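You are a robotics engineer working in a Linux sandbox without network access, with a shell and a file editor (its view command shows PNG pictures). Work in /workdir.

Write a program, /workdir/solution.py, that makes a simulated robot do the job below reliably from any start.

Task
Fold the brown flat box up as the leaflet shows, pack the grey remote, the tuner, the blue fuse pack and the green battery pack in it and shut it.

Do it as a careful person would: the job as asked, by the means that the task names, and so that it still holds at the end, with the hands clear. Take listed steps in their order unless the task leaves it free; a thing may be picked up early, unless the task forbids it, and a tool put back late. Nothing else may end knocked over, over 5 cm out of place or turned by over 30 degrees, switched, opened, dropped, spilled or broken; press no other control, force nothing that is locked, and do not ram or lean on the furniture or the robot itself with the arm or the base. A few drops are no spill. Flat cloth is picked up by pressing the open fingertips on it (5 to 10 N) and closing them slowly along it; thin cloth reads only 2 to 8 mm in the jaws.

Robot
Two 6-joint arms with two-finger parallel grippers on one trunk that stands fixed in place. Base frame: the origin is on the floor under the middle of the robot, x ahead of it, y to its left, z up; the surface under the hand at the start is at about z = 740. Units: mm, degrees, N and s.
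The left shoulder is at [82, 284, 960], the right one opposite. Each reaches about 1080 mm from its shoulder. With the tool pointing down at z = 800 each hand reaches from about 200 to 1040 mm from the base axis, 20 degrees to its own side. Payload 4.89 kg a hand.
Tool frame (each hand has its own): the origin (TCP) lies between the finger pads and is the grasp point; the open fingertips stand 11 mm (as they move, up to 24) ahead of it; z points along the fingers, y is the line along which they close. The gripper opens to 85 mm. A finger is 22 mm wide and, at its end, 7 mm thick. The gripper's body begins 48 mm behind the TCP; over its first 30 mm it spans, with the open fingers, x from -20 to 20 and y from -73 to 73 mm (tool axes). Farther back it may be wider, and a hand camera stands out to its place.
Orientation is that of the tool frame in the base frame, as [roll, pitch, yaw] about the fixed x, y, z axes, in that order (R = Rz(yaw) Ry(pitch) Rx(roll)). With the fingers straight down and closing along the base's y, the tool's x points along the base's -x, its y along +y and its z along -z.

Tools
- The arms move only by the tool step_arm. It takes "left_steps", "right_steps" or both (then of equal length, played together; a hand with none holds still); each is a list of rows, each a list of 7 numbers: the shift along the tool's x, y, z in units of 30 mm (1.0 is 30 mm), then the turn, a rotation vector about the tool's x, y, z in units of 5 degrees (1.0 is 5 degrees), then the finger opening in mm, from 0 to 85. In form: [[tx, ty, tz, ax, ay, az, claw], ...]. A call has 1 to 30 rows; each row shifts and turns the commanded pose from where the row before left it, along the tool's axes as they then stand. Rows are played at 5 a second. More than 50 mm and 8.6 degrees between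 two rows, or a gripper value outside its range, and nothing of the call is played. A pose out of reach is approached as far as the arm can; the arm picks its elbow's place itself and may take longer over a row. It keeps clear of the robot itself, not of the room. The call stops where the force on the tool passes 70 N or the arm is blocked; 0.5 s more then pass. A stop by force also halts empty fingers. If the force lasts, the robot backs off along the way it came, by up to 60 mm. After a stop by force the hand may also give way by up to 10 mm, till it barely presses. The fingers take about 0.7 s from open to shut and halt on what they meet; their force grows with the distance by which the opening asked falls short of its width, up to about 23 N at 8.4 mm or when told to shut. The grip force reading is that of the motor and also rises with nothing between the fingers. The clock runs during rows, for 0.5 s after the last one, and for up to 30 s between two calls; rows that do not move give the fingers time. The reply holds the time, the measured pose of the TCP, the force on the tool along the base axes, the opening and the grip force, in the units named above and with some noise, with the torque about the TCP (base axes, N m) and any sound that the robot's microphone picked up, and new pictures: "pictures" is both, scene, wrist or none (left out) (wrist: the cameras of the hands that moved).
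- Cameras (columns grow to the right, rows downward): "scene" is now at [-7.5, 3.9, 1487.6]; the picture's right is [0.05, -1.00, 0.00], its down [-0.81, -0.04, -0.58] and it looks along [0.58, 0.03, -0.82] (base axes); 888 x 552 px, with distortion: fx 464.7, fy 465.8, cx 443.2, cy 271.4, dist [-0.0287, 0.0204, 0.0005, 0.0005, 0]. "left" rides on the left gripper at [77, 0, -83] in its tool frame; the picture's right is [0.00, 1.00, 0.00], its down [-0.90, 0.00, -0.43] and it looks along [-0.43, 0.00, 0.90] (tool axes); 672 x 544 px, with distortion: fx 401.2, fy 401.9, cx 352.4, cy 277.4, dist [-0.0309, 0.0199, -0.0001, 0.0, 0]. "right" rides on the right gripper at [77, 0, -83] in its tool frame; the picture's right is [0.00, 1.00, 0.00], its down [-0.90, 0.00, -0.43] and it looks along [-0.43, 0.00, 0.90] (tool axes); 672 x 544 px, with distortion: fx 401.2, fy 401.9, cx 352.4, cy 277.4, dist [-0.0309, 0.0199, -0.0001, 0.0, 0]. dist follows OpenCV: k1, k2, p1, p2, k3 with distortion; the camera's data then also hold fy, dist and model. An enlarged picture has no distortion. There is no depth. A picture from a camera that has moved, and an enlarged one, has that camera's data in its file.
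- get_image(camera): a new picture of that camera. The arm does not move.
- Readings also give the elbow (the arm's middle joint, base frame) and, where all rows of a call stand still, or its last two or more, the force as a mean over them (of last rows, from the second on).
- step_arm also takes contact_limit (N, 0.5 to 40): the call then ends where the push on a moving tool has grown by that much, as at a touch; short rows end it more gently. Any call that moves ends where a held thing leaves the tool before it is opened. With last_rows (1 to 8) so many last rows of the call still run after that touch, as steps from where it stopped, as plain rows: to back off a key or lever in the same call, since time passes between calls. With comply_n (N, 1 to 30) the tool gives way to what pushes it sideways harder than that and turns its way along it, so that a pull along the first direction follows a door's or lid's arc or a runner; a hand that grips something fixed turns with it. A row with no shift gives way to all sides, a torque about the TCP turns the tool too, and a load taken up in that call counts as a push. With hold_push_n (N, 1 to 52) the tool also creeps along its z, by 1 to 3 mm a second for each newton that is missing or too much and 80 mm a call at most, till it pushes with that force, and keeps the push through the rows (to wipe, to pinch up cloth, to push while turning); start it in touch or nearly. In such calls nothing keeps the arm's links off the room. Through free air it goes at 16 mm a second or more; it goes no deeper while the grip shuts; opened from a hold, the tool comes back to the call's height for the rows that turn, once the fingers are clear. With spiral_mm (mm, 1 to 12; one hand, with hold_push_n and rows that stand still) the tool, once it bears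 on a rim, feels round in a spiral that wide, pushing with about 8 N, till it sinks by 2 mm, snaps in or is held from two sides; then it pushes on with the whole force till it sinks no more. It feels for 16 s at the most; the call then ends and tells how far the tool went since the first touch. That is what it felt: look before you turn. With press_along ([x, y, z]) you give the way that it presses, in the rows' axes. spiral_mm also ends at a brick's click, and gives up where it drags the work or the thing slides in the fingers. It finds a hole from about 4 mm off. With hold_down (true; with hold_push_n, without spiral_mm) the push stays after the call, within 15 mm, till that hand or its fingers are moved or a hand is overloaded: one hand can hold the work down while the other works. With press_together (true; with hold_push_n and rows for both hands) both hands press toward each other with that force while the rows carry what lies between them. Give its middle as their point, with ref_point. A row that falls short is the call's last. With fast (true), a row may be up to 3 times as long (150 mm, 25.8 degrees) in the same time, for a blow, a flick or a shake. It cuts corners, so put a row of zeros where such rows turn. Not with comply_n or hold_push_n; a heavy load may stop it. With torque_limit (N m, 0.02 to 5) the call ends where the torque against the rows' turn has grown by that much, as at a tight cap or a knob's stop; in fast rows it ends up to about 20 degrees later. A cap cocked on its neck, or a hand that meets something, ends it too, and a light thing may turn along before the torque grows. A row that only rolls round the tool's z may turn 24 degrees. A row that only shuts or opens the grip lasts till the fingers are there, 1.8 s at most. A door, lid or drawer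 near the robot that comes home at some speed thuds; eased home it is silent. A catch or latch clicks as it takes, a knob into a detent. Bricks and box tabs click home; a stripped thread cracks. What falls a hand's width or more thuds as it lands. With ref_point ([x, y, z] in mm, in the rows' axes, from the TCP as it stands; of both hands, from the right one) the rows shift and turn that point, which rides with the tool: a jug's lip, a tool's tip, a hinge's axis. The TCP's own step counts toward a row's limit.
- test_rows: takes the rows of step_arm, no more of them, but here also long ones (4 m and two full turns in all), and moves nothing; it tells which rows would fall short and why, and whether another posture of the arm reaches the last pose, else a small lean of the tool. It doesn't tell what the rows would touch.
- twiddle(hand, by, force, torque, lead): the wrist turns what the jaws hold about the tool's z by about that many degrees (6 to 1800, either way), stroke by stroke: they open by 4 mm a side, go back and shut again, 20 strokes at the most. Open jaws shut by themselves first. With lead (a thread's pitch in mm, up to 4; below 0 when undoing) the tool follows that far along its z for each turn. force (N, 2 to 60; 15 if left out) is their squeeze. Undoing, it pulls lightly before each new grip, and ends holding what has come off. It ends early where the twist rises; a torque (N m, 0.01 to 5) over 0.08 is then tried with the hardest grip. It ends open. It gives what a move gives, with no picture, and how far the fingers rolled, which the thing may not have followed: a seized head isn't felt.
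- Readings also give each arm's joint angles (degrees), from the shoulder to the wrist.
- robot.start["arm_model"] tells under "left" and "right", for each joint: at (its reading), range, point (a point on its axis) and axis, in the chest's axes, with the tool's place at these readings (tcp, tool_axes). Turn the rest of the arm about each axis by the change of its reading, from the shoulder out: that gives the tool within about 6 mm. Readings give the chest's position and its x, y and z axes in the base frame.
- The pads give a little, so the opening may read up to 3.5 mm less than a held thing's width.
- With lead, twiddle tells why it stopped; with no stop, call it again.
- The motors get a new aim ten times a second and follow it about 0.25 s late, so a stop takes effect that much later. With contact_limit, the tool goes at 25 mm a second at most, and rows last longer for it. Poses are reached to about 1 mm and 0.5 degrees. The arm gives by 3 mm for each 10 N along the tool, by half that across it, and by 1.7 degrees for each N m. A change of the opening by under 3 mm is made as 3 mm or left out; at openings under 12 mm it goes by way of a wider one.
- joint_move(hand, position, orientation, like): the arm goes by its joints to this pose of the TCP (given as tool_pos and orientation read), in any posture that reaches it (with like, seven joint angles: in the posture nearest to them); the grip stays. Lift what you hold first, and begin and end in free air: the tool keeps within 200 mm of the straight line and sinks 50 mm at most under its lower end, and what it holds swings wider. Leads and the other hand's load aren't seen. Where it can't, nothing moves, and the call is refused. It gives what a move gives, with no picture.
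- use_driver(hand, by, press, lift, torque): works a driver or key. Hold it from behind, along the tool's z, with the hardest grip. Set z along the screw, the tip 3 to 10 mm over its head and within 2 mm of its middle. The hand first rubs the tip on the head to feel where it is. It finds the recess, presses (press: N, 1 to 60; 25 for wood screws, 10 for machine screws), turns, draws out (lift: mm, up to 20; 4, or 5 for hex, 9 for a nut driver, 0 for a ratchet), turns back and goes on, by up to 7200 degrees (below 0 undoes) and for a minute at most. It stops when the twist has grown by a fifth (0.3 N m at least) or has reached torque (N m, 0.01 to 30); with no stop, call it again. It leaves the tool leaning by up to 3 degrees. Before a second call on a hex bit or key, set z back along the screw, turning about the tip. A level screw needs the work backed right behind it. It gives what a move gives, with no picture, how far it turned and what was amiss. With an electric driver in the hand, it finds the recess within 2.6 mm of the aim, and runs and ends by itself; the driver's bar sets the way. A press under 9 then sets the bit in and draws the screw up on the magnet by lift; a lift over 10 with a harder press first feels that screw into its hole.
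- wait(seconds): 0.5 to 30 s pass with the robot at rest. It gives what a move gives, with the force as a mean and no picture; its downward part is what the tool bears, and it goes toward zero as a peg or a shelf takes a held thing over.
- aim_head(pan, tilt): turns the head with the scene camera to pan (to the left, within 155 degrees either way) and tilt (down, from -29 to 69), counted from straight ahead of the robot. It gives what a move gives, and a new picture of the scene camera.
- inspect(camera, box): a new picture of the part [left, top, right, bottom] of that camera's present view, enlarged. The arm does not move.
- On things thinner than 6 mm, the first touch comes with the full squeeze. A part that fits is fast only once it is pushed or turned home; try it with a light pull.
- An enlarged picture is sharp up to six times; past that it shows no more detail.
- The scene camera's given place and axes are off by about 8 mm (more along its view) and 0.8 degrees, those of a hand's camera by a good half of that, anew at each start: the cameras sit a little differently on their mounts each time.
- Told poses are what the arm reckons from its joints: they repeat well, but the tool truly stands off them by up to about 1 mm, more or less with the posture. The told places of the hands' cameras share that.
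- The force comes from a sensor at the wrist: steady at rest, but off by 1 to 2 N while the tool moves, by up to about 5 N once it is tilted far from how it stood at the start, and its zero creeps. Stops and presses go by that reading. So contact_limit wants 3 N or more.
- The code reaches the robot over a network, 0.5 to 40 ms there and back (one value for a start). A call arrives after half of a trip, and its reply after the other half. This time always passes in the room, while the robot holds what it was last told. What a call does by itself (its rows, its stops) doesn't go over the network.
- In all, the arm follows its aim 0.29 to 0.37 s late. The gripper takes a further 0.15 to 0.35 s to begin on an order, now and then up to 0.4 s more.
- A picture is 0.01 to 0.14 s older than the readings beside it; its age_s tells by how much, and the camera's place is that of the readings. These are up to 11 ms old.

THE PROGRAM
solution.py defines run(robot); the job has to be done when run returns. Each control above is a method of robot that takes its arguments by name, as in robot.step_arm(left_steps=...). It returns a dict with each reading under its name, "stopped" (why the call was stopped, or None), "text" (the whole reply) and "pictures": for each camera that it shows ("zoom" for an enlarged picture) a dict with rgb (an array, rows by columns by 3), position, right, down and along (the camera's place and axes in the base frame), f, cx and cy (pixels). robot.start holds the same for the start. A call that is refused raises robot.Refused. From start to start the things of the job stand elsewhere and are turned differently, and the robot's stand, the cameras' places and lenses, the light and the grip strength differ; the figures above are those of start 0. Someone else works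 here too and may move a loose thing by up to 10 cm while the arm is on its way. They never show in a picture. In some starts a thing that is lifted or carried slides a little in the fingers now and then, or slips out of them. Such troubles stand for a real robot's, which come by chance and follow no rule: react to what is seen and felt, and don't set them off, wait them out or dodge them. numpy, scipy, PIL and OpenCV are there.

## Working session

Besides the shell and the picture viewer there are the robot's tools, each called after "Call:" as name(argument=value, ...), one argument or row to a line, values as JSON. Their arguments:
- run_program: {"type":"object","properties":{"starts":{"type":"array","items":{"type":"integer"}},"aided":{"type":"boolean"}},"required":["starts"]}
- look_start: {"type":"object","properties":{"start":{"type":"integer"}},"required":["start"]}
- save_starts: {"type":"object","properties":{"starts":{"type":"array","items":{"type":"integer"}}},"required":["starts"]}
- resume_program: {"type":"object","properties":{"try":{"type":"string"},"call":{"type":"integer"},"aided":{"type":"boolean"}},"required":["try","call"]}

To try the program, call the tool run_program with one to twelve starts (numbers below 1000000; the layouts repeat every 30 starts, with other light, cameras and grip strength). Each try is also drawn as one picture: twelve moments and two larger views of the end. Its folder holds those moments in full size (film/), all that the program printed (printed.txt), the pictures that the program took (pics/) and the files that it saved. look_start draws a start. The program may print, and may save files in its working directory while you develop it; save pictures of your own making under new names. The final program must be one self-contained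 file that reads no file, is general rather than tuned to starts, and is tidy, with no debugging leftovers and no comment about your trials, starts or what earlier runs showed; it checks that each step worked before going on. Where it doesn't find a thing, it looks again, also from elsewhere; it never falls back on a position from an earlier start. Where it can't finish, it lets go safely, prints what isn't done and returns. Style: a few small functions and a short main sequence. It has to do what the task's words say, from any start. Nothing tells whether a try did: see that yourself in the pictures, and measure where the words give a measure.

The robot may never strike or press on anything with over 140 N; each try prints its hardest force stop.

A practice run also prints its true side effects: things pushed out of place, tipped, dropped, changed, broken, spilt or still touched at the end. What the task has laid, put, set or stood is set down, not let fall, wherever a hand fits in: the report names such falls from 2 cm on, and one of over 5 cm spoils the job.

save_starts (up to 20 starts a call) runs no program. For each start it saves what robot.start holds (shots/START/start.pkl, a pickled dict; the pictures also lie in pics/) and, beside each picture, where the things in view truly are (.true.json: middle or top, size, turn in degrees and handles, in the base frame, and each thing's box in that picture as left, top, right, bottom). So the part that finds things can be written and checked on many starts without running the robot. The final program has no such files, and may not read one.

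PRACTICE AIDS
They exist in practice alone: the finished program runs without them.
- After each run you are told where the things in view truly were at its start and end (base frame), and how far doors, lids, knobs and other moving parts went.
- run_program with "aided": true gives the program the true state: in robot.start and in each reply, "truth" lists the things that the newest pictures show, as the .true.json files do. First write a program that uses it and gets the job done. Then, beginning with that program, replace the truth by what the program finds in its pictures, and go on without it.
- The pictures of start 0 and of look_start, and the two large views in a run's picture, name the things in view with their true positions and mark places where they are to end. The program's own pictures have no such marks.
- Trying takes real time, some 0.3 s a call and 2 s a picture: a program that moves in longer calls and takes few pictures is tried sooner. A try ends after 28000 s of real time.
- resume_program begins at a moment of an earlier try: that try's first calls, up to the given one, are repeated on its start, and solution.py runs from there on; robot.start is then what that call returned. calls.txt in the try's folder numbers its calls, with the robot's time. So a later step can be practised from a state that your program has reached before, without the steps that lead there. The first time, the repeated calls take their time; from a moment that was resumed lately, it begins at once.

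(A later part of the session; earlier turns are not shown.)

```bash
cd /workdir && cat dev/ops4.py
```

```text
def squeeze_edge(g,h,probe_pt,edge_pt,out,R,holder,N,dz=0.3):
    probe=tcp(probe_pt+UP*3,R); aim=tcp(edge_pt+out*reach(R,out),R)
    g.mv(h,(probe+UP*75,R,0),(probe+UP*5,))
    press(g,holder,UP*48-out*N/2,2)
    g.mv(h,(probe-UP*3,),step=4,settle=1)
    z=g.pose(h)[0][2]-3; print('card top',round(z+3-TIP,1),g.force(h)); aim[2]=z+dz
    g.mv(h,(probe+UP*7,),(aim+out*7+UP*10,),(aim+out*7+UP*5,),(aim+out*7+UP*3.5,),settle=1)
    off=g.pose(h)[0][2]-g.cmd[h][0][2]; print('off',round(off,1),g.force(h))
    aim[2]-=off; inward=-out-UP*.3*out[0]
    g.mv(h,(aim+out*7,),(aim+out*3,),(aim,),(aim+inward*3,),settle=1)
    for _ in range(5):
        f=g.force(h)@out
        if f>N-2: break
        g.mv(h,(g.cmd[h][0]+inward*min(3.5,(N-f)/3),),settle=1)
    p=g.pose(h)[0]; c=(p-g.cmd[h][0])@out
    print('edge',round((p-aim)@out,1),'z',round(p[2]-z,1),'f',g.force(h),'c',round(c,1),'holder',g.force(holder))
    return c
def back_wall(g,B):
    F,L=B.F,B.L
    RH=B.ori([0,0.45,-1],[0,-1,0]); RV=B.ori([0,0,-1],[-1,0,0])
    g.mv(L,(tcp(B.p(110,150,130),RV),RV,0)); g.mv(F,(tcp(B.p(-15,50,110),RH),RH,0)); hold(g,B,F,-15,50,RH)
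    out=B.d(1,0,0)
    squeeze_edge(g,L,B.p(85,127,0),B.p(101.5,126,0),out,RV,F,23)
    p0=g.cmd[L][0]; r=46
    def at(t): s,k=sc(t); return (p0+B.d(0,r*k-r,r*s),)
    g.mv(L,*[at(t) for t in range(3,22,3)]); look(g,'21')
    g.mv(L,*[at(t) for t in range(25,46,4)]); look(g,'45',B.p(50,120,30),150)
    g.mv(L,*[at(t) for t in (35,25)]); g.mv(L,(g.cmd[L][0]+out*18,)); g.mv(L,(g.cmd[L][0]+out*30+UP*120,)); look(g,'rest')
    RT=B.ori([0,-1,-1],[-1,0,0])
    def pt(t,s,R): a,k=sc(t); return (tcp(B.p(0,86.5+s*k,1.5+s*a),R),R,0)
    g.mv(L,pt(25,330,RT),pt(4,280,RT),pt(4,232,RT))
    g.mv(L,*[pt(t,228,RT) for t in range(10,97,6)],settle=2); look(g,'up',B.p(0,100,100),250)
    g.mv(L,*[pt(t,228,RT) for t in range(86,30,-10)],pt(32,290,RT)); look(g,'rest')
    g.mv(L,pt(65,300,RV),pt(70,200,RV),*[pt(t,195,RV) for t in range(60,4,-8)],pt(0,195,RV),settle=2); look(g,'flat')
    g.mv(L,*[pt(t,195,RV) for t in range(8,60,8)],settle=2); look(g,'sprung',B.p(0,100,100),250)
def edge_lift(g,h,hinge,out,L,R,holder,N=17,top=60):
    c=squeeze_edge(g,h,hinge,hinge+out*L,out,R,holder,N)
    p0=g.cmd[h][0]+out*c
    def at(t,c): s,k=sc(t); return p0+out*((L-c)*k-L)+UP*(L-c)*s
    g.mv(h,*[(at(t,c),) for t in [*range(3,30,3),*range(30,top+1,5)]]); print('lifted',g.force(h))
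    g.mv(h,(at(top,-8),),(at(top,-8)+out*(L*(1-sc(top)[1])+8),))
def back_wall(g,B):
    F,L=B.F,B.L
    RH=B.ori([0,0.45,-1],[0,-1,0]); RV=B.ori([0,0,-1],[-1,0,0]); RY=B.ori([0,0,-1],[0,1,0])
    g.mv(L,(tcp(B.p(0,290,130),RY),RY,0)); g.mv(F,(tcp(B.p(0,30,110),RH),RH,0)); hold(g,B,F,0,30,RH)
    edge_lift(g,L,B.p(0,297.6,0),B.d(0,1,0),39.2,RY,F,top=65); look(g,'curl')
    RT=B.ori([0,-.8,-1],[0,1,0])
    def pt(t,s,R): a,k=sc(t); return (tcp(B.p(0,86.5+s*k,1.5+s*a),R),R,0)
    RT=B.ori([0,-1,-1],[-1,0,0])
    g.mv(L,pt(12,290,RY),pt(12,290,RT),pt(1.5,265,RT),pt(1.5,236,RT)); look(g,'under',B.p(0,300,20),100)
    for a in (10,20,30,45): g.mv(L,*[pt(t,234,RT) for t in (a-6,a-3,a)]); look(g,f'{a}')
    g.mv(L,pt(52,200,RT),pt(60,160,RT),pt(70,130,RT),pt(80,110,RT),pt(91,110,RT),settle=2); look(g,'up',B.p(0,100,100),250)
    g.mv(L,pt(80,110,RT),pt(65,140,RT),pt(48,200,RT),pt(32,290,RT)); look(g,'rest')
    g.mv(L,pt(65,300,RV),pt(80,180,RV),*[pt(t,180,RV) for t in range(70,4,-8)],pt(0,180,RV),settle=2); look(g,'flat')
    g.mv(L,*[pt(t,180,RV) for t in range(8,60,8)],settle=2); look(g,'sprung',B.p(0,100,100),250)
def edge_lift(g,h,hinge,out,L,R,holder,N=17,top=60,shifts=(0,)):
    along=np.cross(out,UP)
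    for i,dz in enumerate((.4,1.2,-.3)):
        H=hinge+along*shifts[i%len(shifts)]
        c=squeeze_edge(g,h,H,H+out*L,out,R,holder,N,dz)
        p0=g.cmd[h][0]+out*c
        def at(t,c): s,k=sc(t); return p0+out*((L-c)*k-L)+UP*(L-c)*s
        g.mv(h,*[(at(t,c),) for t in [*range(3,30,3),*range(30,top+1,5)]]); f=g.force(h); print('lifted',f)
        g.mv(h,(at(top,-8),),(at(top,-8)+out*(L*(1-sc(top)[1])+8),))
        if f@out>3: return
def back_wall(g,B):
    F,L=B.F,B.L
    RL=B.ori([0,-.62,-1],[0,1,0]); RF=B.ori([0,0,-1],[0,-1,0]); RH=B.ori([0,0.45,-1],[0,-1,0])
    g.go(**{L:(tcp(B.p(0,122,110),RL),RL,0),F:(tcp(B.p(0,-115,110),RF),RF,0)}); hold(g,B,L,0,122,RL,40)
    out=B.d(0,-1,0); press(g,L,UP*40-out*7)
    H=B.p(0,86.5,1.5)
    def pt(t,r,R=RF): s,k=sc(t); return (tcp(H+out*(r*k+11+1.5*s)+UP*(r*s-1.5*k),R),R)
    p=tcp(B.p(0,-88-11,8),RF); g.mv(F,(p+out*8+UP*70,),(p+out*8,),(p,),settle=1)
    for _ in range(5):
        f=g.force(F)@out
        if f>12: break
        g.mv(F,(g.cmd[F][0]-out*min(3.5,(14-f)/3),),settle=1)
    look(g,'squeezed')
    v=g.cmd[F][0]-tcp(H+out*11,RF); ax=np.cross(out,UP)
    def arc(t,e=0): return (tcp(H+out*11,RF)+rot(ax,t)@(v+out*e),)
    g.mv(F,*[arc(t) for t in range(2,21,3)]); look(g,'20')
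    g.mv(F,*[arc(t) for t in range(24,45,4)]); look(g,'44')
    g.mv(F,*[arc(t) for t in (38,32)],arc(26,4),arc(24,12),pt(8,185)); look(g,'rest')
    g.mv(F,pt(14,160),*[pt(t,155) for t in range(20,91,7)],settle=2); look(g,'90',B.p(0,100,100),250)
    g.mv(F,*[pt(t,155) for t in range(80,29,-10)],pt(30,200)); look(g,'rest')
    def top(t,r=180): s,k=sc(t+16.2); return (tcp(H+out*r*k+UP*r*s,RF),RF)
    g.mv(F,top(25,235),top(45,235),top(66,215),top(64),*[top(t) for t in range(56,-1,-8)],top(-.5),settle=3); look(g,'flat',B.p(0,50,50),200)
    lift_hand(g,F,880); look(g,'F off'); lift_hand(g,L,880); look(g,'L off')
def crease_lid(g,B):
    F,L=B.F,B.L
    RH=B.ori([0,0.45,-1],[0,-1,0]); RV=B.ori([0,0,-1],[-1,0,0]); RY=B.ori([0,0,-1],[0,1,0])
    g.mv(L,(tcp(B.p(60,260,130),RV),RV,0)); g.mv(F,(tcp(B.p(0,175,110),RH),RH,0),(tcp(B.p(0,180,25),RH),))
    hold(g,B,F,0,180,RH)
    for sx in (1,-1):
        H=B.p(sx*97,250,0); o=B.d(sx,0,0)
        edge_lift(g,L,H,o,40.5,RV,F); over_fold(g,L,H,o,40.5,RV,168,wait=2,back=90); lift_hand(g,L,850); look(g,'wing')
    H=B.p(0,297.6,0); o=B.d(0,1,0)
    edge_lift(g,L,H,o,39.2,RY,F); over_fold(g,L,H,o,39.2,RY,172,wait=3,back=90); lift_hand(g,L,850); look(g,'flap',B.p(0,220,20))
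    lift_hand(g,F,870); look(g,'F off')
def tuck_ears(g,B):
    F,L=B.F,B.L
    RH=B.ori([0,0.45,-1],[0,-1,0]); RV=B.ori([0,0,-1],[-1,0,0])
    g.go(**{L:(tcp(B.p(60,135,120),RV),RV,0),F:(tcp(B.p(0,-25,110),RH),RH,0)}); hold(g,B,F,0,-25,RH,25)
    for sx in (1,-1):
        P=ear_pose(B,sx,1,RV,50); g.mv(L,(P[0]+UP*65,RV,0),P)
        g.mv(L,*[ear_pose(B,sx,1,RV,t) for t in [*range(60,170,12),172]],settle=12); look(g,'ear')
        P=[ear_pose(B,sx,1,RV,t) for t in range(160,60,-15)]; g.mv(L,*P,(P[-1][0]+UP*65,))
    g.take2(g.robot.get_image(camera='scene')); g.angles(); print([(k,t['now']) for k,t in g.truth.items() if 'back ear' in k])
    lift_hand(g,F,860)
def back_wall(g,B):
    F,L=B.F,B.L
    RL=B.ori([0,-.62,-1],[0,1,0]); RF=B.ori([0,0,-1],[0,-1,0])
    g.go(**{L:(tcp(B.p(0,122,110),RL),RL,0),F:(tcp(B.p(0,-115,110),RF),RF,0)}); hold(g,B,L,0,122,RL,40)
    out=B.d(0,-1,0); press(g,L,UP*40-out*6)
    H=tcp(B.p(0,86.5-11,1.5),RF)
    p=tcp(B.p(0,-88-11,14),RF); g.mv(F,(p+out*8+UP*70,),(p+out*8,),(p,),settle=1)
    ax=np.cross(out,UP); t0=0
    for t in (0,30,60,88,60,30,-1):
        v=g.cmd[F][0]-H
        if t!=t0: g.mv(F,*[(H+rot(ax,a-t0)@v,) for a in np.linspace(t0,t,8)[1:]],settle=1)
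        look(g,f'{t}',B.p(0,100,100) if t==88 else None,250); t0=t; d=rot(ax,t)@out
        for _ in range(5):
            f=g.force(F)@d
            if abs(f-11)<3 or t<0: break
            g.mv(F,(g.cmd[F][0]-d*np.clip((11-f)/3,-3.5,3.5),),settle=1)
    g.mv(F,(g.cmd[F][0]+out*15,)); lift_hand(g,F,880); look(g,'F off'); lift_hand(g,L,880); look(g,'L off')
def squeeze_to(g,h,out,N,step=3.5):
    for _ in range(7):
        f=g.force(h)@out
        if f>N*.85: break
        g.mv(h,(g.cmd[h][0]-out*min(step,max(1.5,(N-f)/2.8)),),settle=1)
def squeeze_edge(g,h,probe_pt,edge_pt,out,R,holder,N,dz=1.2,HN=48):
    probe=tcp(probe_pt+UP*3,R); aim=tcp(edge_pt+out*reach(R,out),R)
    g.mv(h,(probe+UP*75,R,0),(probe+UP*5,))
    press(g,holder,UP*HN-out*N/2,2)
    g.mv(h,(probe-UP*3,),step=4,settle=1)
    z=g.pose(h)[0][2]-3; print('card top',round(z+3-TIP,1),g.force(h)); aim[2]=z+dz
    g.mv(h,(probe+UP*7,),(aim+out*6+UP*9,),(aim+out*6+UP*4,),(aim+out*6+UP*2,),settle=1)
    off=g.pose(h)[0][2]-g.cmd[h][0][2]; aim[2]-=off
    g.mv(h,(aim+out*6,),(aim+out*3,),(aim,),settle=1)
    squeeze_to(g,h,out,3.5,2); p=g.pose(h)[0]
    print('touch',round((p-aim)@out,1),'z',round(p[2]-z,1),'f',g.force(h),'off',round(off,1))
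    g.mv(h,(g.cmd[h][0]-UP*(p[2]-z+1.5),),settle=1)
    squeeze_to(g,h,out,N)
    p=g.pose(h)[0]; c=(p-g.cmd[h][0])@out
    print('edge',round((p-aim)@out,1),'z',round(p[2]-z,1),'f',g.force(h),'c',round(c,1),'holder',g.force(holder))
    return c
def edge_lift(g,h,hinge,out,L,R,holder,N=17,top=60,shifts=(0,)):
    along=np.cross(out,UP)
    for i,dz in enumerate((1.2,.6,1.8)):
        H=hinge+along*shifts[i%len(shifts)]
        c=squeeze_edge(g,h,H,H+out*L,out,R,holder,N,dz)
        p0=g.cmd[h][0]+out*c+UP*1.5
        def at(t,c): s,k=sc(t); return p0+out*((L-c)*k-L)+UP*(L-c)*s
        g.mv(h,*[(at(t,c),) for t in [*range(0,30,3),*range(30,top+1,5)]]); f=g.force(h); print('lifted',f)
        g.mv(h,(at(top,-8),),(at(top,-8)+out*(L*(1-sc(top)[1])+8),))
        if f@out>3: return
ITEMS={'grey remote':((125,42,19),(49,4),'Y'),'tuner':((74,42,17),(-35,-32),'X'),'blue fuse pack':((50,36,22),(-52,36),'Y'),'green battery pack':((55,32,18),(-3,36),'Y')}
def pack(g,name):
    (l,w,hgt),(X,Y),axis=ITEMS[name]; B=true_box(g); t=g.truth[name]; c=A(t['centre']); print(name,t['size'],t['yaw'])
    h='left' if c[1]>B.o[1] else 'right'
    yaw=t['yaw']+(90 if t['size'][1]>t['size'][0] else 0); a=rot(UP,yaw)@A(1,0,0)
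    if a[0]>0: a=-a
    R=ori(-UP,a); b=B.d(1,0,0) if axis=='X' else B.d(0,1,0)
    if axis=='X': b=-b
    else: b=b*np.sign(b@a)
    R2=ori(-UP,b); z=740+5+ext(w)
    p=A(c[0],c[1],z); g.mv(h,(A(*g.cmd[h][0][:2],880),),(p+UP*100,R,w+30),(p,),step=40)
    g.mv(h,(None,None,w-9),settle=1); print('gap',g.r[h+'_finger_gap'])
    q=B.p(X,Y,z-740+3)
    g.mv(h,(p+UP*66,),(q+UP*63,R2),(q+UP*8,),settle=3); print("weight",g.force(h))
    g.mv(h,(q-UP*4,),step=3,contact_limit=4); print('down',g.pose(h)[0]-q,g.force(h),g.r[h+'_finger_gap'])
    g.mv(h,(None,None,w+6),settle=1); g.mv(h,(q+UP*90,))
    g.mv(h,(B.p(0,0,0)+A(0,250 if h=='left' else -250,170),),step=45)
    B=true_box(g); print('placed',B.inv(g.truth[name]['centre']),g.truth[name]['yaw']-true_yaw(g))
def true_yaw(g): return g.truth['brown flat box']['yaw']
def shut(g,B):
    F,L=B.F,B.L
    RH=B.ori([0,0.35,-1],[0,-1,0]); RY=B.ori([0,0,-1],[0,1,0]); out=B.d(0,1,0)
    p=tcp(B.p(0,-93,47),RH)
    g.go(**{F:(p+UP*60,RH,0),L:(tcp(B.p(0,320,110),RY),RY,0)}); g.mv(F,(p+UP*8,)); g.mv(F,(p-UP*4,),step=4,settle=1); press(g,F,UP*22-out*3); look(g,'held',B.p(0,-60,50),120)
    e=tcp(B.p(0,299.1+11,1.5),RY); g.mv(L,(e+out*8+UP*20,),(e+out*8,),(e+out*3,),settle=1); squeeze_to(g,L,out,6.5,2); look(g,'squeezed')
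    H=tcp(B.p(0,86.5+11,1.5),RY); ax=np.cross(out,UP); t0=0
    for t in (20,45,70):
        v=g.cmd[L][0]-H
        g.mv(L,*[(H+rot(ax,a-t0)@v,) for a in np.linspace(t0,t,7)[1:]],settle=1); look(g,f'{t}'); t0=t
    v=g.cmd[L][0]-H
    g.mv(L,(H+rot(ax,-15)@v,),(H+rot(ax,-30)@v,),(H+rot(ax,-40)@v*1.1,),(H+rot(ax,-55)@v*1.15,)); look(g,'rest',B.p(0,150,60),250)
    g.mv(L,*[(lid_point(B,RY,t,0,140),) for t in range(15,91,8)]); look(g,'up')
    for u in (20,35,45,55,65,72,78,84,88):
        g.mv(L,(lid_point(B,RY,90,u,140),),step=8,settle=1); look(g,f'u{u}',B.p(0,-20,50) if u in (45,72,88) else None,170)
    for d in (4,8,12):
        g.mv(L,(lid_point(B,RY,90,90,140)-UP*d,),step=3,settle=1); look(g,f'press{d}')
    lift_hand(g,L,900); lift_hand(g,F,900); g.take(g.robot.wait(seconds=3)); look(g,'end',B.p(0,0,30),170)
def swing(g,h,H,out,N,stops,dbg=True):
    """carry a panel round the hinge H (as a TCP point) by friction, keeping a push N toward the hinge"""
    ax=np.cross(out,UP); t0=0
    for t in stops:
        d=rot(ax,t0)@out
        for _ in range(6):
            f=g.force(h)@d
            if abs(f-N)<N*.25: break
            g.mv(h,(g.cmd[h][0]-d*np.clip((N-f)/3,-3,3),),settle=1)
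        v=g.cmd[h][0]-H
        g.mv(h,*[(H+rot(ax,a-t0)@v,) for a in np.linspace(t0,t,int(abs(t-t0)/4)+2)[1:]],settle=1); t0=t
        if dbg: look(g,f'{t}')
def shut(g,B):
    F,L=B.F,B.L
    RH=B.ori([0,0.55,-1],[0,-1,0]); RY=B.ori([0,0,-1],[0,1,0]); out=B.d(0,1,0)
    lean=lambda a: B.ori([0,-sc(a)[0],-sc(a)[1]],[0,1,0])
    p=tcp(B.p(0,-90,50),RH)
    g.go(**{F:(p+UP*60,RH,0),L:(tcp(B.p(0,320,110),RY),RY,0)}); g.mv(F,(p+UP*8,)); g.mv(F,(p-UP*4,),step=4,settle=1); press(g,F,UP*25-out*5); look(g,'held',B.p(0,-60,50),120)
    e=tcp(B.p(0,299.1+11,1.5),RY); g.mv(L,(e+out*8+UP*20,),(e+out*8,),(e+out*3,),settle=1)
    swing(g,L,tcp(B.p(0,86.5+11,1.5),RY),out,8,(10,25,45))
    g.mv(L,*[(lid_point(B,lean(a),t,0,s),lean(a)) for t,s,a in ((52,163,0),(58,155,3),(64,147,8),(70,140,14),(77,135,20),(84,130,26),(90,130,30))],step=15); look(g,'up',B.p(0,50,100),250)
    R=lean(30)
    for u in (20,35,45,55,65,72,78,84,88):
        g.mv(L,(lid_point(B,R,90,u,130),),step=8,settle=1); look(g,f'u{u}',B.p(0,-20,50) if u in (45,72,88) else None,170)
        if np.linalg.norm(g.force(L))>25: break
    for d in (4,8,12):
        if np.linalg.norm(g.force(L))>35: break
        g.mv(L,(lid_point(B,R,90,90,130)-UP*d,),step=3,settle=1); look(g,f'press{d}')
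    g.go(**{L:[(g.pose(L)[0]+UP*10,),(g.pose(L)[0]+UP*100+out*150,)],F:[(g.cmd[F][0],),(g.pose(F)[0]+UP*100-out*100,)]}); g.take(g.robot.wait(seconds=3)); look(g,'end',B.p(0,0,30),170)
def flap_point(B,R,e,phi,r):
    """tcp with the fingertip's corner on the flap's outer face; lid e above shut, flap at phi"""
    s,k=sc(e); s2,k2=sc(phi-e); n=B.d(0,-s2,k2)
    q=B.p(0,86.5-163*k-r*k2,49.5+163*s-r*s2)+n*1.5
    return tcp(q+R[:,0]*11,R)
def lid_down(g,B):
    F,L=B.F,B.L
    RH=B.ori([0,0.55,-1],[0,-1,0]); RY=B.ori([0,0,-1],[0,1,0]); out=B.d(0,1,0)
    lean=lambda a: B.ori([0,-sc(a)[0],-sc(a)[1]],[0,1,0])
    p=tcp(B.p(0,-90,50),RH)
    g.go(**{F:(p+UP*60,RH,0),L:(tcp(B.p(0,350,110),RY),RY,0)}); g.mv(F,(p+UP*8,)); g.mv(F,(p-UP*4,),step=4,settle=1); press(g,F,UP*25-out*5); look(g,'held')
    e=tcp(B.p(0,299.1+11,1.5),RY); g.mv(L,(e+out*38+UP*20,),(e+out*38,),(e+out*20,),(e+out*10,),(e+out*3,),settle=1); look(g,'at')
    swing(g,L,tcp(B.p(0,86.5+11,1.5),RY),out,9,(10,25,45))
    g.mv(L,*[(lid_point(B,lean(a),t,0,s),lean(a)) for t,s,a in ((52,163,0),(58,155,3),(64,147,8),(70,137,14),(77,125,20),(84,115,27),(90,105,34))],step=15); look(g,'up')
    g.mv(L,*[(lid_point(B,lean(34),90,u,105),) for u in range(10,66,5)],settle=1); look(g,'ajar',B.p(0,-20,50),170)
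def lid_down(g,B):
    F,L=B.F,B.L
    RH=B.ori([0,0.55,-1],[0,-1,0]); RY=B.ori([0,0,-1],[0,1,0]); out=B.d(0,1,0)
    lean=lambda a: B.ori([0,-sc(a)[0],-sc(a)[1]],[0,1,0])
    p=tcp(B.p(0,-90,50),RH)
    g.go(**{F:(p+UP*60,RH,0),L:(tcp(B.p(0,350,110),RY),RY,0)}); g.mv(F,(p+UP*8,)); g.mv(F,(p-UP*4,),step=4,settle=1); press(g,F,UP*25-out*3); look(g,'held')
    e=tcp(B.p(0,299.1+11,1.5),RY); g.mv(L,(e+out*38+UP*20,),(e+out*38,),(e+out*20,),(e+out*10,),(e+out*3,),settle=1); look(g,'at')
    swing(g,L,tcp(B.p(0,86.5+11,1.5),RY),out,8,(8,18))
    def side(t,a,d): R=lean(a); s,k=sc(t); return (tcp(B.p(0,86.5+212*k,1.5+212*s)+R[:,0]*11+R[:,2]*d,R),R)
    for q in ((21,12,1),(24,24,2),(28,34,5),(35,34,11),(45,34,19),(55,34,26)):
        g.mv(L,side(*q),step=12,turn=6); look(g,f'{q}',B.p(0,260,100) if q[0] in (24,35) else None,110)
    g.mv(L,*[(lid_point(B,lean(34),t,0,s),) for t,s in ((62,130),(70,122),(77,115),(84,110),(90,105))],step=15); look(g,'up')
    g.mv(L,*[(lid_point(B,lean(34),90,u,105),) for u in range(10,66,5)],contact_limit=8); look(g,'ajar',B.p(0,-20,50),170)
def tuck_flap(g,B):
    F,L=B.F,B.L; out=B.d(0,1,0)
    lean=lambda a: B.ori([0,sc(a)[0],-sc(a)[1]],[0,-1,0]); RL=g.cmd[L][1]
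    p=g.pose(F)[0]; R=lean(22)
    g.mv(F,(p-out*12+UP*5,),(p-out*45+UP*10,),(p-out*50+UP*70,R),(flap_point(B,R,32,40,24),),(flap_point(B,R,25,54,21),),step=15,settle=1); look(g,'on flap',B.p(0,-40,80),130)
    p=g.cmd[L][0]; stop=tcp(B.p(0,88,36)+RL[:,0]*11,RL)
    g.mv(L,(p+UP*15+out*12,),(A(*(stop+out*30)[:2],p[2]+15),),(stop+out*15,),(stop+out*3,),(stop,),settle=1); look(g,'stop',B.p(0,20,60),170)
    R=lean(12)
    g.mv(F,*[(flap_point(B,lean(a),e,ph,20),lean(a)) for e,ph,a in ((24,64,20),(23,75,17),(22,86,14),(21,97,12),(20,108,12))],step=5,settle=1); look(g,'bent',B.p(0,-40,80),130)
    for _ in range(3):
        miss=(flap_point(B,R,20,108,20)-g.pose(F)[0]+g.pose(L)[0]-stop)@out; print('miss',miss)
        if miss<1: break
        g.mv(F,(g.cmd[F][0]+out*miss,),settle=1); look(g,'bent')
    o=g.cmd[F][0]-flap_point(B,R,20,108,20)
    for e in (17,14,12,9.5):
        g.mv(F,(flap_point(B,R,e,108-(20-e)*.5,20)+o,),step=4,settle=1); look(g,f'e{e}',B.p(0,-40,80) if e<10 else None,130)
    p=g.cmd[F][0]; g.mv(F,(p-out*8,),(p-out*20+UP*2,),step=4,settle=3); look(g,'let go',B.p(0,-40,80),130)
    top=lambda u:(lid_point(B,R,90,u,140),)
    g.mv(F,(p-out*20+UP*45,),top(74),top(80)); g.mv(F,top(84),top(88),top(90.5),step=4,settle=2); look(g,'down',B.p(0,-20,50),150)
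    g.go(**{L:[(g.cmd[L][0]+out*10,),(g.cmd[L][0]+UP*60+out*120,)],F:[(g.cmd[F][0]+UP*15,),(g.cmd[F][0]+UP*70-out*140,)]})
    for _ in range(3): g.take(g.robot.wait(seconds=8)); look(g,'end',B.p(0,0,30),170)
def lid_down(g,B):
    F,L=B.F,B.L
    RH=B.ori([0,0.55,-1],[0,-1,0]); out=B.d(0,1,0)
    lean=lambda a: B.ori([0,-sc(a)[0],-sc(a)[1]],[0,1,0])
    p=tcp(B.p(0,-90,50),RH); R=lean(12)
    g.go(**{F:(p+UP*60,RH,0),L:(tcp(B.p(0,350,110),R),R,0)}); g.mv(F,(p+UP*8,)); g.mv(F,(p-UP*4,),step=4,settle=1); press(g,F,UP*25-out*3); look(g,'held')
    e=tcp(B.p(0,300,6.5)+R[:,0]*11,R); g.mv(L,(e+out*38+UP*20,),(e+out*38,),(e+out*20,),(e+out*10,),(e+out*3,),settle=1); look(g,'at')
    swing(g,L,tcp(B.p(0,86.5,1.5)+R[:,0]*11,R),out,7,(10,25,42,62))
    for t,s,a in ((68,166,14),(73,155,18),(78,143,22),(82,130,26),(86,117,30),(90,105,34)):
        g.mv(L,(lid_point(B,lean(a),t,0,s),lean(a)),step=15); look(g,f'{t}')
    g.mv(L,*[(lid_point(B,lean(34),90,u,105),) for u in range(10,66,5)],contact_limit=8); look(g,'ajar',B.p(0,-20,50),170)
def lid_down(g,B):
    F,L=B.F,B.L
    RH=B.ori([0,0.55,-1],[0,-1,0]); out=B.d(0,1,0)
    lean=lambda a: B.ori([0,-sc(a)[0],-sc(a)[1]],[0,1,0])
    R=B.ori([0,0,-1],[0,-1,0]); p=B.p(97,235,33); H=B.p(0,86.5,1.5); ax=np.cross(out,UP)
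    g.go(**{F:(p+UP*90,R,40),L:(tcp(B.p(0,400,130),lean(45)),lean(45),0)}); g.mv(F,(p,)); g.mv(F,(None,None,0),settle=1); look(g,f'pinched {g.r[F+"_finger_gap"]}')
    g.mv(F,*[(H+rot(ax,t)@(p-H),rot(ax,t)@R) for t in range(6,49,6)],settle=1); look(g,'lifted',B.p(0,150,80),250)
    q=lid_point(B,lean(55),48,0,105)
    g.mv(L,(q+out*60-UP*10,lean(55)),(q+out*15-UP*5,),(q,),settle=1); look(g,'under')
    g.mv(F,(None,None,40),settle=1); p,R=g.cmd[F][:2]; g.mv(F,(p-R[:,2]*50,)); look(g,'handed',B.p(0,150,80),250)
    B=true_box(g); p=tcp(B.p(0,-90,50),RH)
    g.mv(F,(p+UP*60,RH,0),(p+UP*8,)); g.mv(F,(p-UP*4,),step=4,settle=1); press(g,F,UP*25); look(g,'held')
    g.mv(L,*[(lid_point(B,lean(a),t,0,105),lean(a)) for t,a in ((55,50),(62,45),(69,40),(76,36),(83,34),(90,34))],step=15); look(g,'up')
    g.mv(L,*[(lid_point(B,lean(34),90,u,105),) for u in range(10,66,5)],contact_limit=8); look(g,'ajar',B.p(0,-20,50),170)
```

```bash
cd /workdir && for f in e1 e2 e3 e4 e5 e6 e7 e8 e9 e10 e11 e12; do echo "## $f"; cat dev/$f.py; done; cat l.sh l2.sh z.sh sheet.py util.py lay.py; ls runs
```

```text
## e1
def run(robot):
    g=Rig(robot); B=true_frame(g)
    R=B.R@rot([0,1,0],25.4)@DOWN
    print(R@A(-.43,0,.9))
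    def cam_at(p): return p-R@A(77,0,-83)
    g.go(left=(A(500,500,1000),),right=(cam_at(B.p(0,-60,260)),R),pictures='wrist'); g.show('a')
    g.go(right=(A(500,-400,1000),DOWN),left=(cam_at(B.p(0,200,260)),R),pictures='wrist'); g.show('b')
    g.go(left=(A(500,500,1000),DOWN),right=(A(600,-380,800),DOWN,0),settle=4); g.show('c')
    g.mv('right',(A(600,-380,775),)); g.show()
    g.mv('right',(A(600,-380,750),),step=2,contact_limit=3); g.show('touch'); print(g.r['text'])
    for i in range(4):
        g.mv('right',(g.cmd['right'][0]-A(0,0,1),),settle=3); g.show('press',['right'])
    g.mv('right',(A(550,-100,900),DOWN,0)); g.show()
    for claw in (0,85):
        g.go(left=(A(550,130,950),ori([0,-1,-.1],[0,0,1])@rot([0,1,0],20),85),right=(A(550,-100,900),DOWN,claw),settle=4,pictures='both'); g.show('look')
    for claw in (85,0):
        g.go(right=(A(550,-100,900),rot([0,0,1],90)@DOWN,claw),settle=4); g.show('look'); robot.get_image(camera='left')
## e2
def run(robot):
    g=Rig(robot); B=true_frame(g)
    RL=B.ori([0.25,-0.35,-1],[0,1,0]); RR=B.ori([0,0,-1],[-1,0,0])
    hp=B.p(-10,30,3)
    g.go(left=(tcp(hp+A(0,0,40),RL),RL,0),right=(tcp(B.p(166,-20,40),RR),RR,0),settle=3)
    hold(g,'left',hp,RL,40)
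    g.mv('right',(tcp(B.p(166,-20,6),RR),)); g.mv('right',(tcp(B.p(166,-20,-5),RR),),step=3,contact_limit=3)
    g.mv('right',(g.cmd['right'][0]+B.d(-15,0,0),),step=1,contact_limit=3); g.show('edge',['right']); p0=g.pose('right')[0]; print(B.inv(p0))
    L=48
    def at(th,comp,low):
        t=np.radians(th); return p0+B.d(-(L-(L-comp)*np.cos(t)),0,max(0,(L-comp)*np.sin(t)-low))
    def look(tag):
        g.take2(robot.get_image(camera='scene')); print(tag,B.inv(g.pose('right')[0])-A(11,0,TIP),g.force('right'),g.force('left'),{k:t['now'] for k,t in g.truth.items() if abs(t.get('now',0))>.5 and t['time']==g.r['time']},g.truth['brown flat box']['centre'])
    g.mv('right',(at(0,5,0),),settle=3); look('comp')
    g.mv('right',*[(at(th,5,0),) for th in range(3,16,3)],settle=2); look(15)
    g.mv('right',*[(at(th,5,0),) for th in range(18,31,3)],settle=2); look(30)
    g.mv('right',*[(at(th,5,0),) for th in range(35,46,5)],settle=2); look(45)
    g.mv('right',*[(at(th,3,0),) for th in range(50,61,5)],settle=2); look(60)
    def tip(th,r=38):
        t=np.radians(th); return p0+B.d(-L+r*np.cos(t)+1.5*np.sin(t),0,1.5+r*np.sin(t)-1.5*np.cos(t))
    g.mv('right',(at(60,-15,0),),settle=2); look('off')
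    g.mv('right',(p0+B.d(8,0,45),),(p0+B.d(8,0,4),),settle=2); look('off')
    for top in (90,110,130,150,165):
        g.mv('right',*[(tip(t),) for t in range(20 if top==90 else top-70,top+1,5)],settle=3); look(top)
        g.mv('right',*[(tip(t),) for t in range(top,top-75,-10)],settle=3); look('released')
        g.take(robot.wait(seconds=5)); look('waited')
    g.zoom(B.p(100,0,20))
## e3
def run(robot):
    g=Rig(robot); B=true_box(g); F,L=B.F,B.L
    RL=B.ori([0.15,-0.45,-1],[0,1,0]); RF=B.ori([0,0,-1],[-1,0,0])
    g.go(**{L:(tcp(B.p(-10,30,60),RL),RL,0),F:(tcp(B.p(166,-20,80),RF),RF,0)})
    hold(g,L,B.p(-10,30,3),RL,40)
    H=B.p(101.5,-20,0); o=B.d(1,0,0)
    edge_lift(g,F,H,o,48,RF); look(g,'lift')
    over_fold(g,F,H,o,48,RF,130); look(g,'130')
    over_fold_again=lambda top,wait: (sweep(g,F,H+UP*1.5,o,UP,RF,38,[*range(60,top,6),top],settle=2),wait and g.take(robot.wait(seconds=wait)),look(g,f'at {top}'),sweep(g,F,H+UP*1.5,o,UP,RF,38,range(top-10,55,-10)),look(g,'rest'))
    over_fold_again(130,0); over_fold_again(130,15); over_fold_again(160,0)
    lift_hand(g,F,850)
    P=ear_path(B,1,-1,RF,[-45]); g.mv(F,(P[0][0]+UP*70,),P[0]); last=-45
    for top in (90,120,140,150,160):
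        g.mv(F,*ear_path(B,1,-1,RF,range(last,top+1,5)),settle=2); look(g,f'ear {top}')
        last=top-80
        g.mv(F,*ear_path(B,1,-1,RF,range(top,last-1,-10))); look(g,'rest')
    lift_hand(g,F); lift_hand(g,L)
    B=true_box(g)
    RH=B.ori([0.15,0.45,-1],[0,-1,0])
    g.go(**{L:(tcp(B.p(160,230,120),RF),RF,0),F:(tcp(B.p(-10,180,120),RH),RH,0)})
    hold(g,F,B.p(-10,180,3),RH,40)
    H=B.p(97,230,0)
    edge_lift(g,L,H,o,40.5,RF); look(g,'lift')
    over_fold(g,L,H,o,40.5,RF,130); look(g,'130')
    for top in (150,160,170,180):
        sweep(g,L,H+UP*1.5,o,UP,RF,30,[*range(60,top,6),top],settle=2); look(g,f'at {top}')
        sweep(g,L,H+UP*1.5,o,UP,RF,30,range(top-10,55,-10)); look(g,'rest')
## e4
def run(robot):
    g=Rig(robot); B=true_box(g); F,L=B.F,B.L
    RL=B.ori([0,-0.45,-1],[0,1,0]); RH=B.ori([0,0.45,-1],[0,-1,0]); RV=B.ori([0,0,-1],[-1,0,0])
    g.go(**{F:(tcp(B.p(0,-40,60),RH),RH,0),L:(tcp(B.p(166,30,100),RV),RV,0)})
    hold(g,F,B.p(0,-40,3),RH,35)
    for sx,w in ((1,15),(-1,15)):
        H=B.p(sx*101.5,20,0); o=B.d(sx,0,0)
        edge_lift(g,L,H,o,48,RV); over_fold(g,L,H,o,48,RV,158,wait=w); lift_hand(g,L,860); look(g,'side')
    for sx in (-1,1): fold_ear(g,B,L,sx,1,RV)
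    lift_hand(g,L); lift_hand(g,F); look(g,'back ears')
    g.go(**{F:(tcp(B.p(120,-130,120),RV),RV,0),L:(tcp(B.p(0,40,120),RL),RL,0)})
    hold(g,L,B.p(0,40,3),RL,35)
    for sx in (1,-1): fold_ear(g,B,F,sx,-1,RV)
    lift_hand(g,F); look(g,'front ears',B.p(0,-30,20))
    edge_lift(g,F,B.p(0,-86.5,0),B.d(0,-1,0),99.5,B.ori([0,0,-1],[0,-1,0]),N=12,top=55); look(g,'front lifted',B.p(0,-80,20))
    B=true_box(g); roll(g,B,True)
    g.mv(F,(None,None,30),settle=2); lift_hand(g,F); look(g,'rolled',B.p(0,-30,20))
## e5
def run(robot):
    g=Rig(robot); B=Box([499,-30],4); F,L=B.F,B.L; RV=B.ori([0,0,-1],[-1,0,0]); look(g,'begin')
    for t in range(-40,101,20):
        g.mv(F,*ear_path(B,1,-1,RV,[t-10,t] if t>-40 else [t])); look(g,t,B.p(90,-100,20) if t in(0,20,60) else None,80)
## e6
def run(robot):
    g=Rig(robot); B=true_box(g); F,L=B.F,B.L
    RL=B.ori([0,-0.45,-1],[0,1,0]); RH=B.ori([0,0.45,-1],[0,-1,0]); RV=B.ori([0,0,-1],[-1,0,0])
    g.go(**{F:(tcp(B.p(0,-40,60),RH),RH,0),L:(tcp(B.p(100,30,100),RV),RV,0)})
    hold(g,B,F,0,-40,RH)
    for sx,w in ((1,8),(-1,8)):
        H=B.p(sx*101.5,20,0); o=B.d(sx,0,0)
        edge_lift(g,L,H,o,48,RV,F); over_fold(g,L,H,o,48,RV,158,wait=w); lift_hand(g,L,860); look(g,'side')
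    for sx in (-1,1): fold_ear(g,B,L,sx,1,RV)
    lift_hand(g,L); lift_hand(g,F); look(g,'back ears')
    g.go(**{F:(tcp(B.p(120,-130,120),RV),RV,0),L:(tcp(B.p(0,40,120),RL),RL,0)})
    hold(g,B,L,0,40,RL); B=true_box(g)
    for sx in (1,-1): fold_ear(g,B,F,sx,-1,RV)
    lift_hand(g,F); look(g,'front ears',B.p(0,-30,20))
    front_up(g,B); look(g,'front lifted')
    B=true_box(g); roll(g,B,True)
    g.mv(F,(None,None,30),settle=2); lift_hand(g,F); look(g,'rolled',B.p(0,-30,20))
## e7
def run(robot):
    g=Rig(robot); B=true_box(g); F,L=B.F,B.L
    crease_lid(g,B); B=true_box(g); back_up(g,B)
## e8
def run(robot):
    g=Rig(robot); B=true_box(g); F,L=B.F,B.L
    crease_lid(g,B)
    g.go(**{L:(B.p(0,260,170),),F:(B.p(0,-250,170),DOWN)},step=45)
    for name in ITEMS: pack(g,name)
    look(g,'packed',B.p(0,20,20),200)
## e9
def run(robot):
    g=Rig(robot); B=true_box(g); shut(g,B)
## e10
def rep(g,B,tag):
    g.take2(g.robot.get_image(camera='scene')); g.take2(g.robot.get_image(camera='left'))
    print(tag,g.r['time'],'FL',g.force('left'),'FR',g.force('right'),*[(SH(k),t.get('now'),B.inv(t['centre'])) for k,t in g.truth.items() if k in('lid','lid flap','back wall','wall top','left lid wing') and t['time']==g.r['time']])
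def run(robot):
    g=Rig(robot); B=true_box(g); F,L=B.F,B.L; out=B.d(0,1,0)
    g.mv(F,(g.cmd[F][0]-UP*7,),settle=1); press(g,F,UP*25-out*4)
    rep(g,B,'start')
    for want in (UP*15,UP*15+out*5,UP*20+out*9,UP*30+out*5,UP*45+out*5,UP*45+out*15):
        press(g,L,want); rep(g,B,'p')
    press(g,L,UP*8); rep(g,B,'light')
    for k in range(4):
        g.mv(L,(g.cmd[L][0]+UP*4,),settle=2); rep(g,B,'up')
## e11
def run(robot):
    g=Rig(robot); B=true_box(g); F,L=B.F,B.L
    RY=B.ori([0,0,-1],[0,1,0]); H=B.p(0,297.6,0); o=B.d(0,1,0)
    g.mv(F,(g.cmd[F][0]-UP*12,),step=4,settle=1); press(g,F,UP*48)
    edge_lift(g,L,H,o,39.2,RY,F); over_fold(g,L,H,o,39.2,RY,98,back=60); lift_hand(g,L,850); look(g,'flap')
    lift_hand(g,F,870)
    g.go(**{L:(B.p(0,260,170),),F:(B.p(0,-250,170),DOWN)},step=45)
    for name in ITEMS: pack(g,name)
    B=true_box(g); lid_down(g,B)
## e12
def run(robot):
    g=Rig(robot); B=true_box(g); lid_down(g,B)
    if g.truth['lid flap']['now']>35 and not g.r['stopped']: tuck_flap(g,true_box(g))
#!/bin/bash
cd /workdir; d=$(ls -d runs/*/ | tail -1); echo $d $(date +%T); cut -c1-${1:-330} $d/log.txt | sed "s/right /R/g; s/left /L/g; s/'//g; s/  */ /g"
#!/bin/bash
cd /workdir; ./l.sh | sed 's/[LR]\(baea\|frea\|si\)=[0-9.]* //g; s/\(frwa\|inwa\|wato\)=[0-9.]* //g'
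#!/bin/bash
cd /workdir; python3 -c "
from sheet import sheet; import glob
d=sorted(glob.glob('runs/*/'))[-1]
f=sorted(glob.glob(d+'/pics/*zoom.png')); print(len(f))
sheet(f[-${1:-9}:],'pics/s.png',3,0.65)"
import sys,cv2,numpy as np
def sheet(files,out,cols,scale=1.0,crop=None,labels=None):
    ims=[]
    for i,f in enumerate(files):
        im=cv2.imread(f) if isinstance(f,str) else f
        if crop: im=im[crop[1]:crop[3],crop[0]:crop[2]]
        im=cv2.resize(im,None,fx=scale,fy=scale,interpolation=cv2.INTER_AREA if scale<1 else cv2.INTER_CUBIC)
        cv2.putText(im,str(labels[i]) if labels else str(i),(5,20),0,0.6,(0,0,255),2)
        ims.append(im)
    h=max(i.shape[0] for i in ims);w=max(i.shape[1] for i in ims)
    rows=(len(ims)+cols-1)//cols
    S=np.zeros((rows*h,cols*w,3),np.uint8)
    for i,im in enumerate(ims):
        S[i//cols*h:i//cols*h+im.shape[0],i%cols*w:i%cols*w+im.shape[1]]=im
    cv2.imwrite(out,S)
import json,cv2,numpy as np
def load(path):
    c=json.load(open(path.replace('.png','.json'))); c={k:(np.array(v) if isinstance(v,list) else v) for k,v in c.items()}
    c['rgb']=cv2.imread(path)[:,:,::-1].copy(); return c
def project(c,P):
    d=np.asarray(P,float)-c['position']; z=d@c['along']; x=d@c['right']/z; y=d@c['down']/z
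    if c.get('dist') is not None:
        k1,k2,p1,p2,k3=c['dist']; r=x*x+y*y; s=1+k1*r+k2*r*r+k3*r**3
        x,y=x*s+2*p1*x*y+p2*(r+2*x*x),y*s+p1*(r+2*y*y)+2*p2*x*y
    return np.stack([c['cx']+c['f']*x,c['cy']+c.get('fy',c['f'])*y],-1)
def rect(c,o,yaw,xr,yr,s,z=743):
    a=np.radians(yaw); u,v=np.meshgrid(np.arange(xr[0],xr[1],1/s),np.arange(yr[0],yr[1],1/s))
    P=np.stack([o[0]+u*np.cos(a)-v*np.sin(a),o[1]+u*np.sin(a)+v*np.cos(a),0*u+z],-1)
    m=project(c,P).astype(np.float32); return cv2.remap(c['rgb'],m[...,0],m[...,1],cv2.INTER_CUBIC)
import json,glob,numpy as np
def truth(n):
    T={}
    for f in glob.glob(f'shots/{n}/pics/*.true.json'):
        for t in json.load(open(f))['things']: T[t['name']]=t
    return T
if __name__=='__main__':
  for n in range(30):
    T=truth(n); b=T['brown flat box']; a=np.radians(b['yaw']); R=np.array([[np.cos(a),-np.sin(a)],[np.sin(a),np.cos(a)]]); fl=-1 if R[0,0]<0 else 1
    s=f"{n:2d} {b['centre']} {b['yaw']:4.0f} {b['size']} "
    for k in ('grey remote','tuner','blue fuse pack','green battery pack'):
        if k not in T: s+=' -- '; continue
        t=T[k]; q=R.T@(np.array(t['centre'][:2])-b['centre'][:2]); s+=f" {k.split()[-1 if 'rem' in k or k=='tuner' else 1][:3]}({q[0]*fl:.0f},{q[1]:.0f},{(t['yaw']-b['yaw'])%180:.0f}) {t['size'] if n%10==0 else ''}"
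    print(s,[ (k,T[k].get('centre')) for k in T if 'box' not in k and k not in ('grey remote','tuner','blue fuse pack','green battery pack')])
003_start0
004_start0
005_start0
006_start0
007_start0
008_start0
009_start0
010_start0
011_start0
012_start0
013_start0
014_start0
015_start0
016_start0
017_start0
018_start0
019_start0
020_start0
021_start0
022_start0
023_start0
024_start0
025_start0
026_start0
027_start0
028_start0
029_start0
030_start0
031_start0
032_start0
033_start0
034_start0
035_start0
036_start0
037_start0
038_start0
039_start1
039_start11
039_start16
039_start26
```

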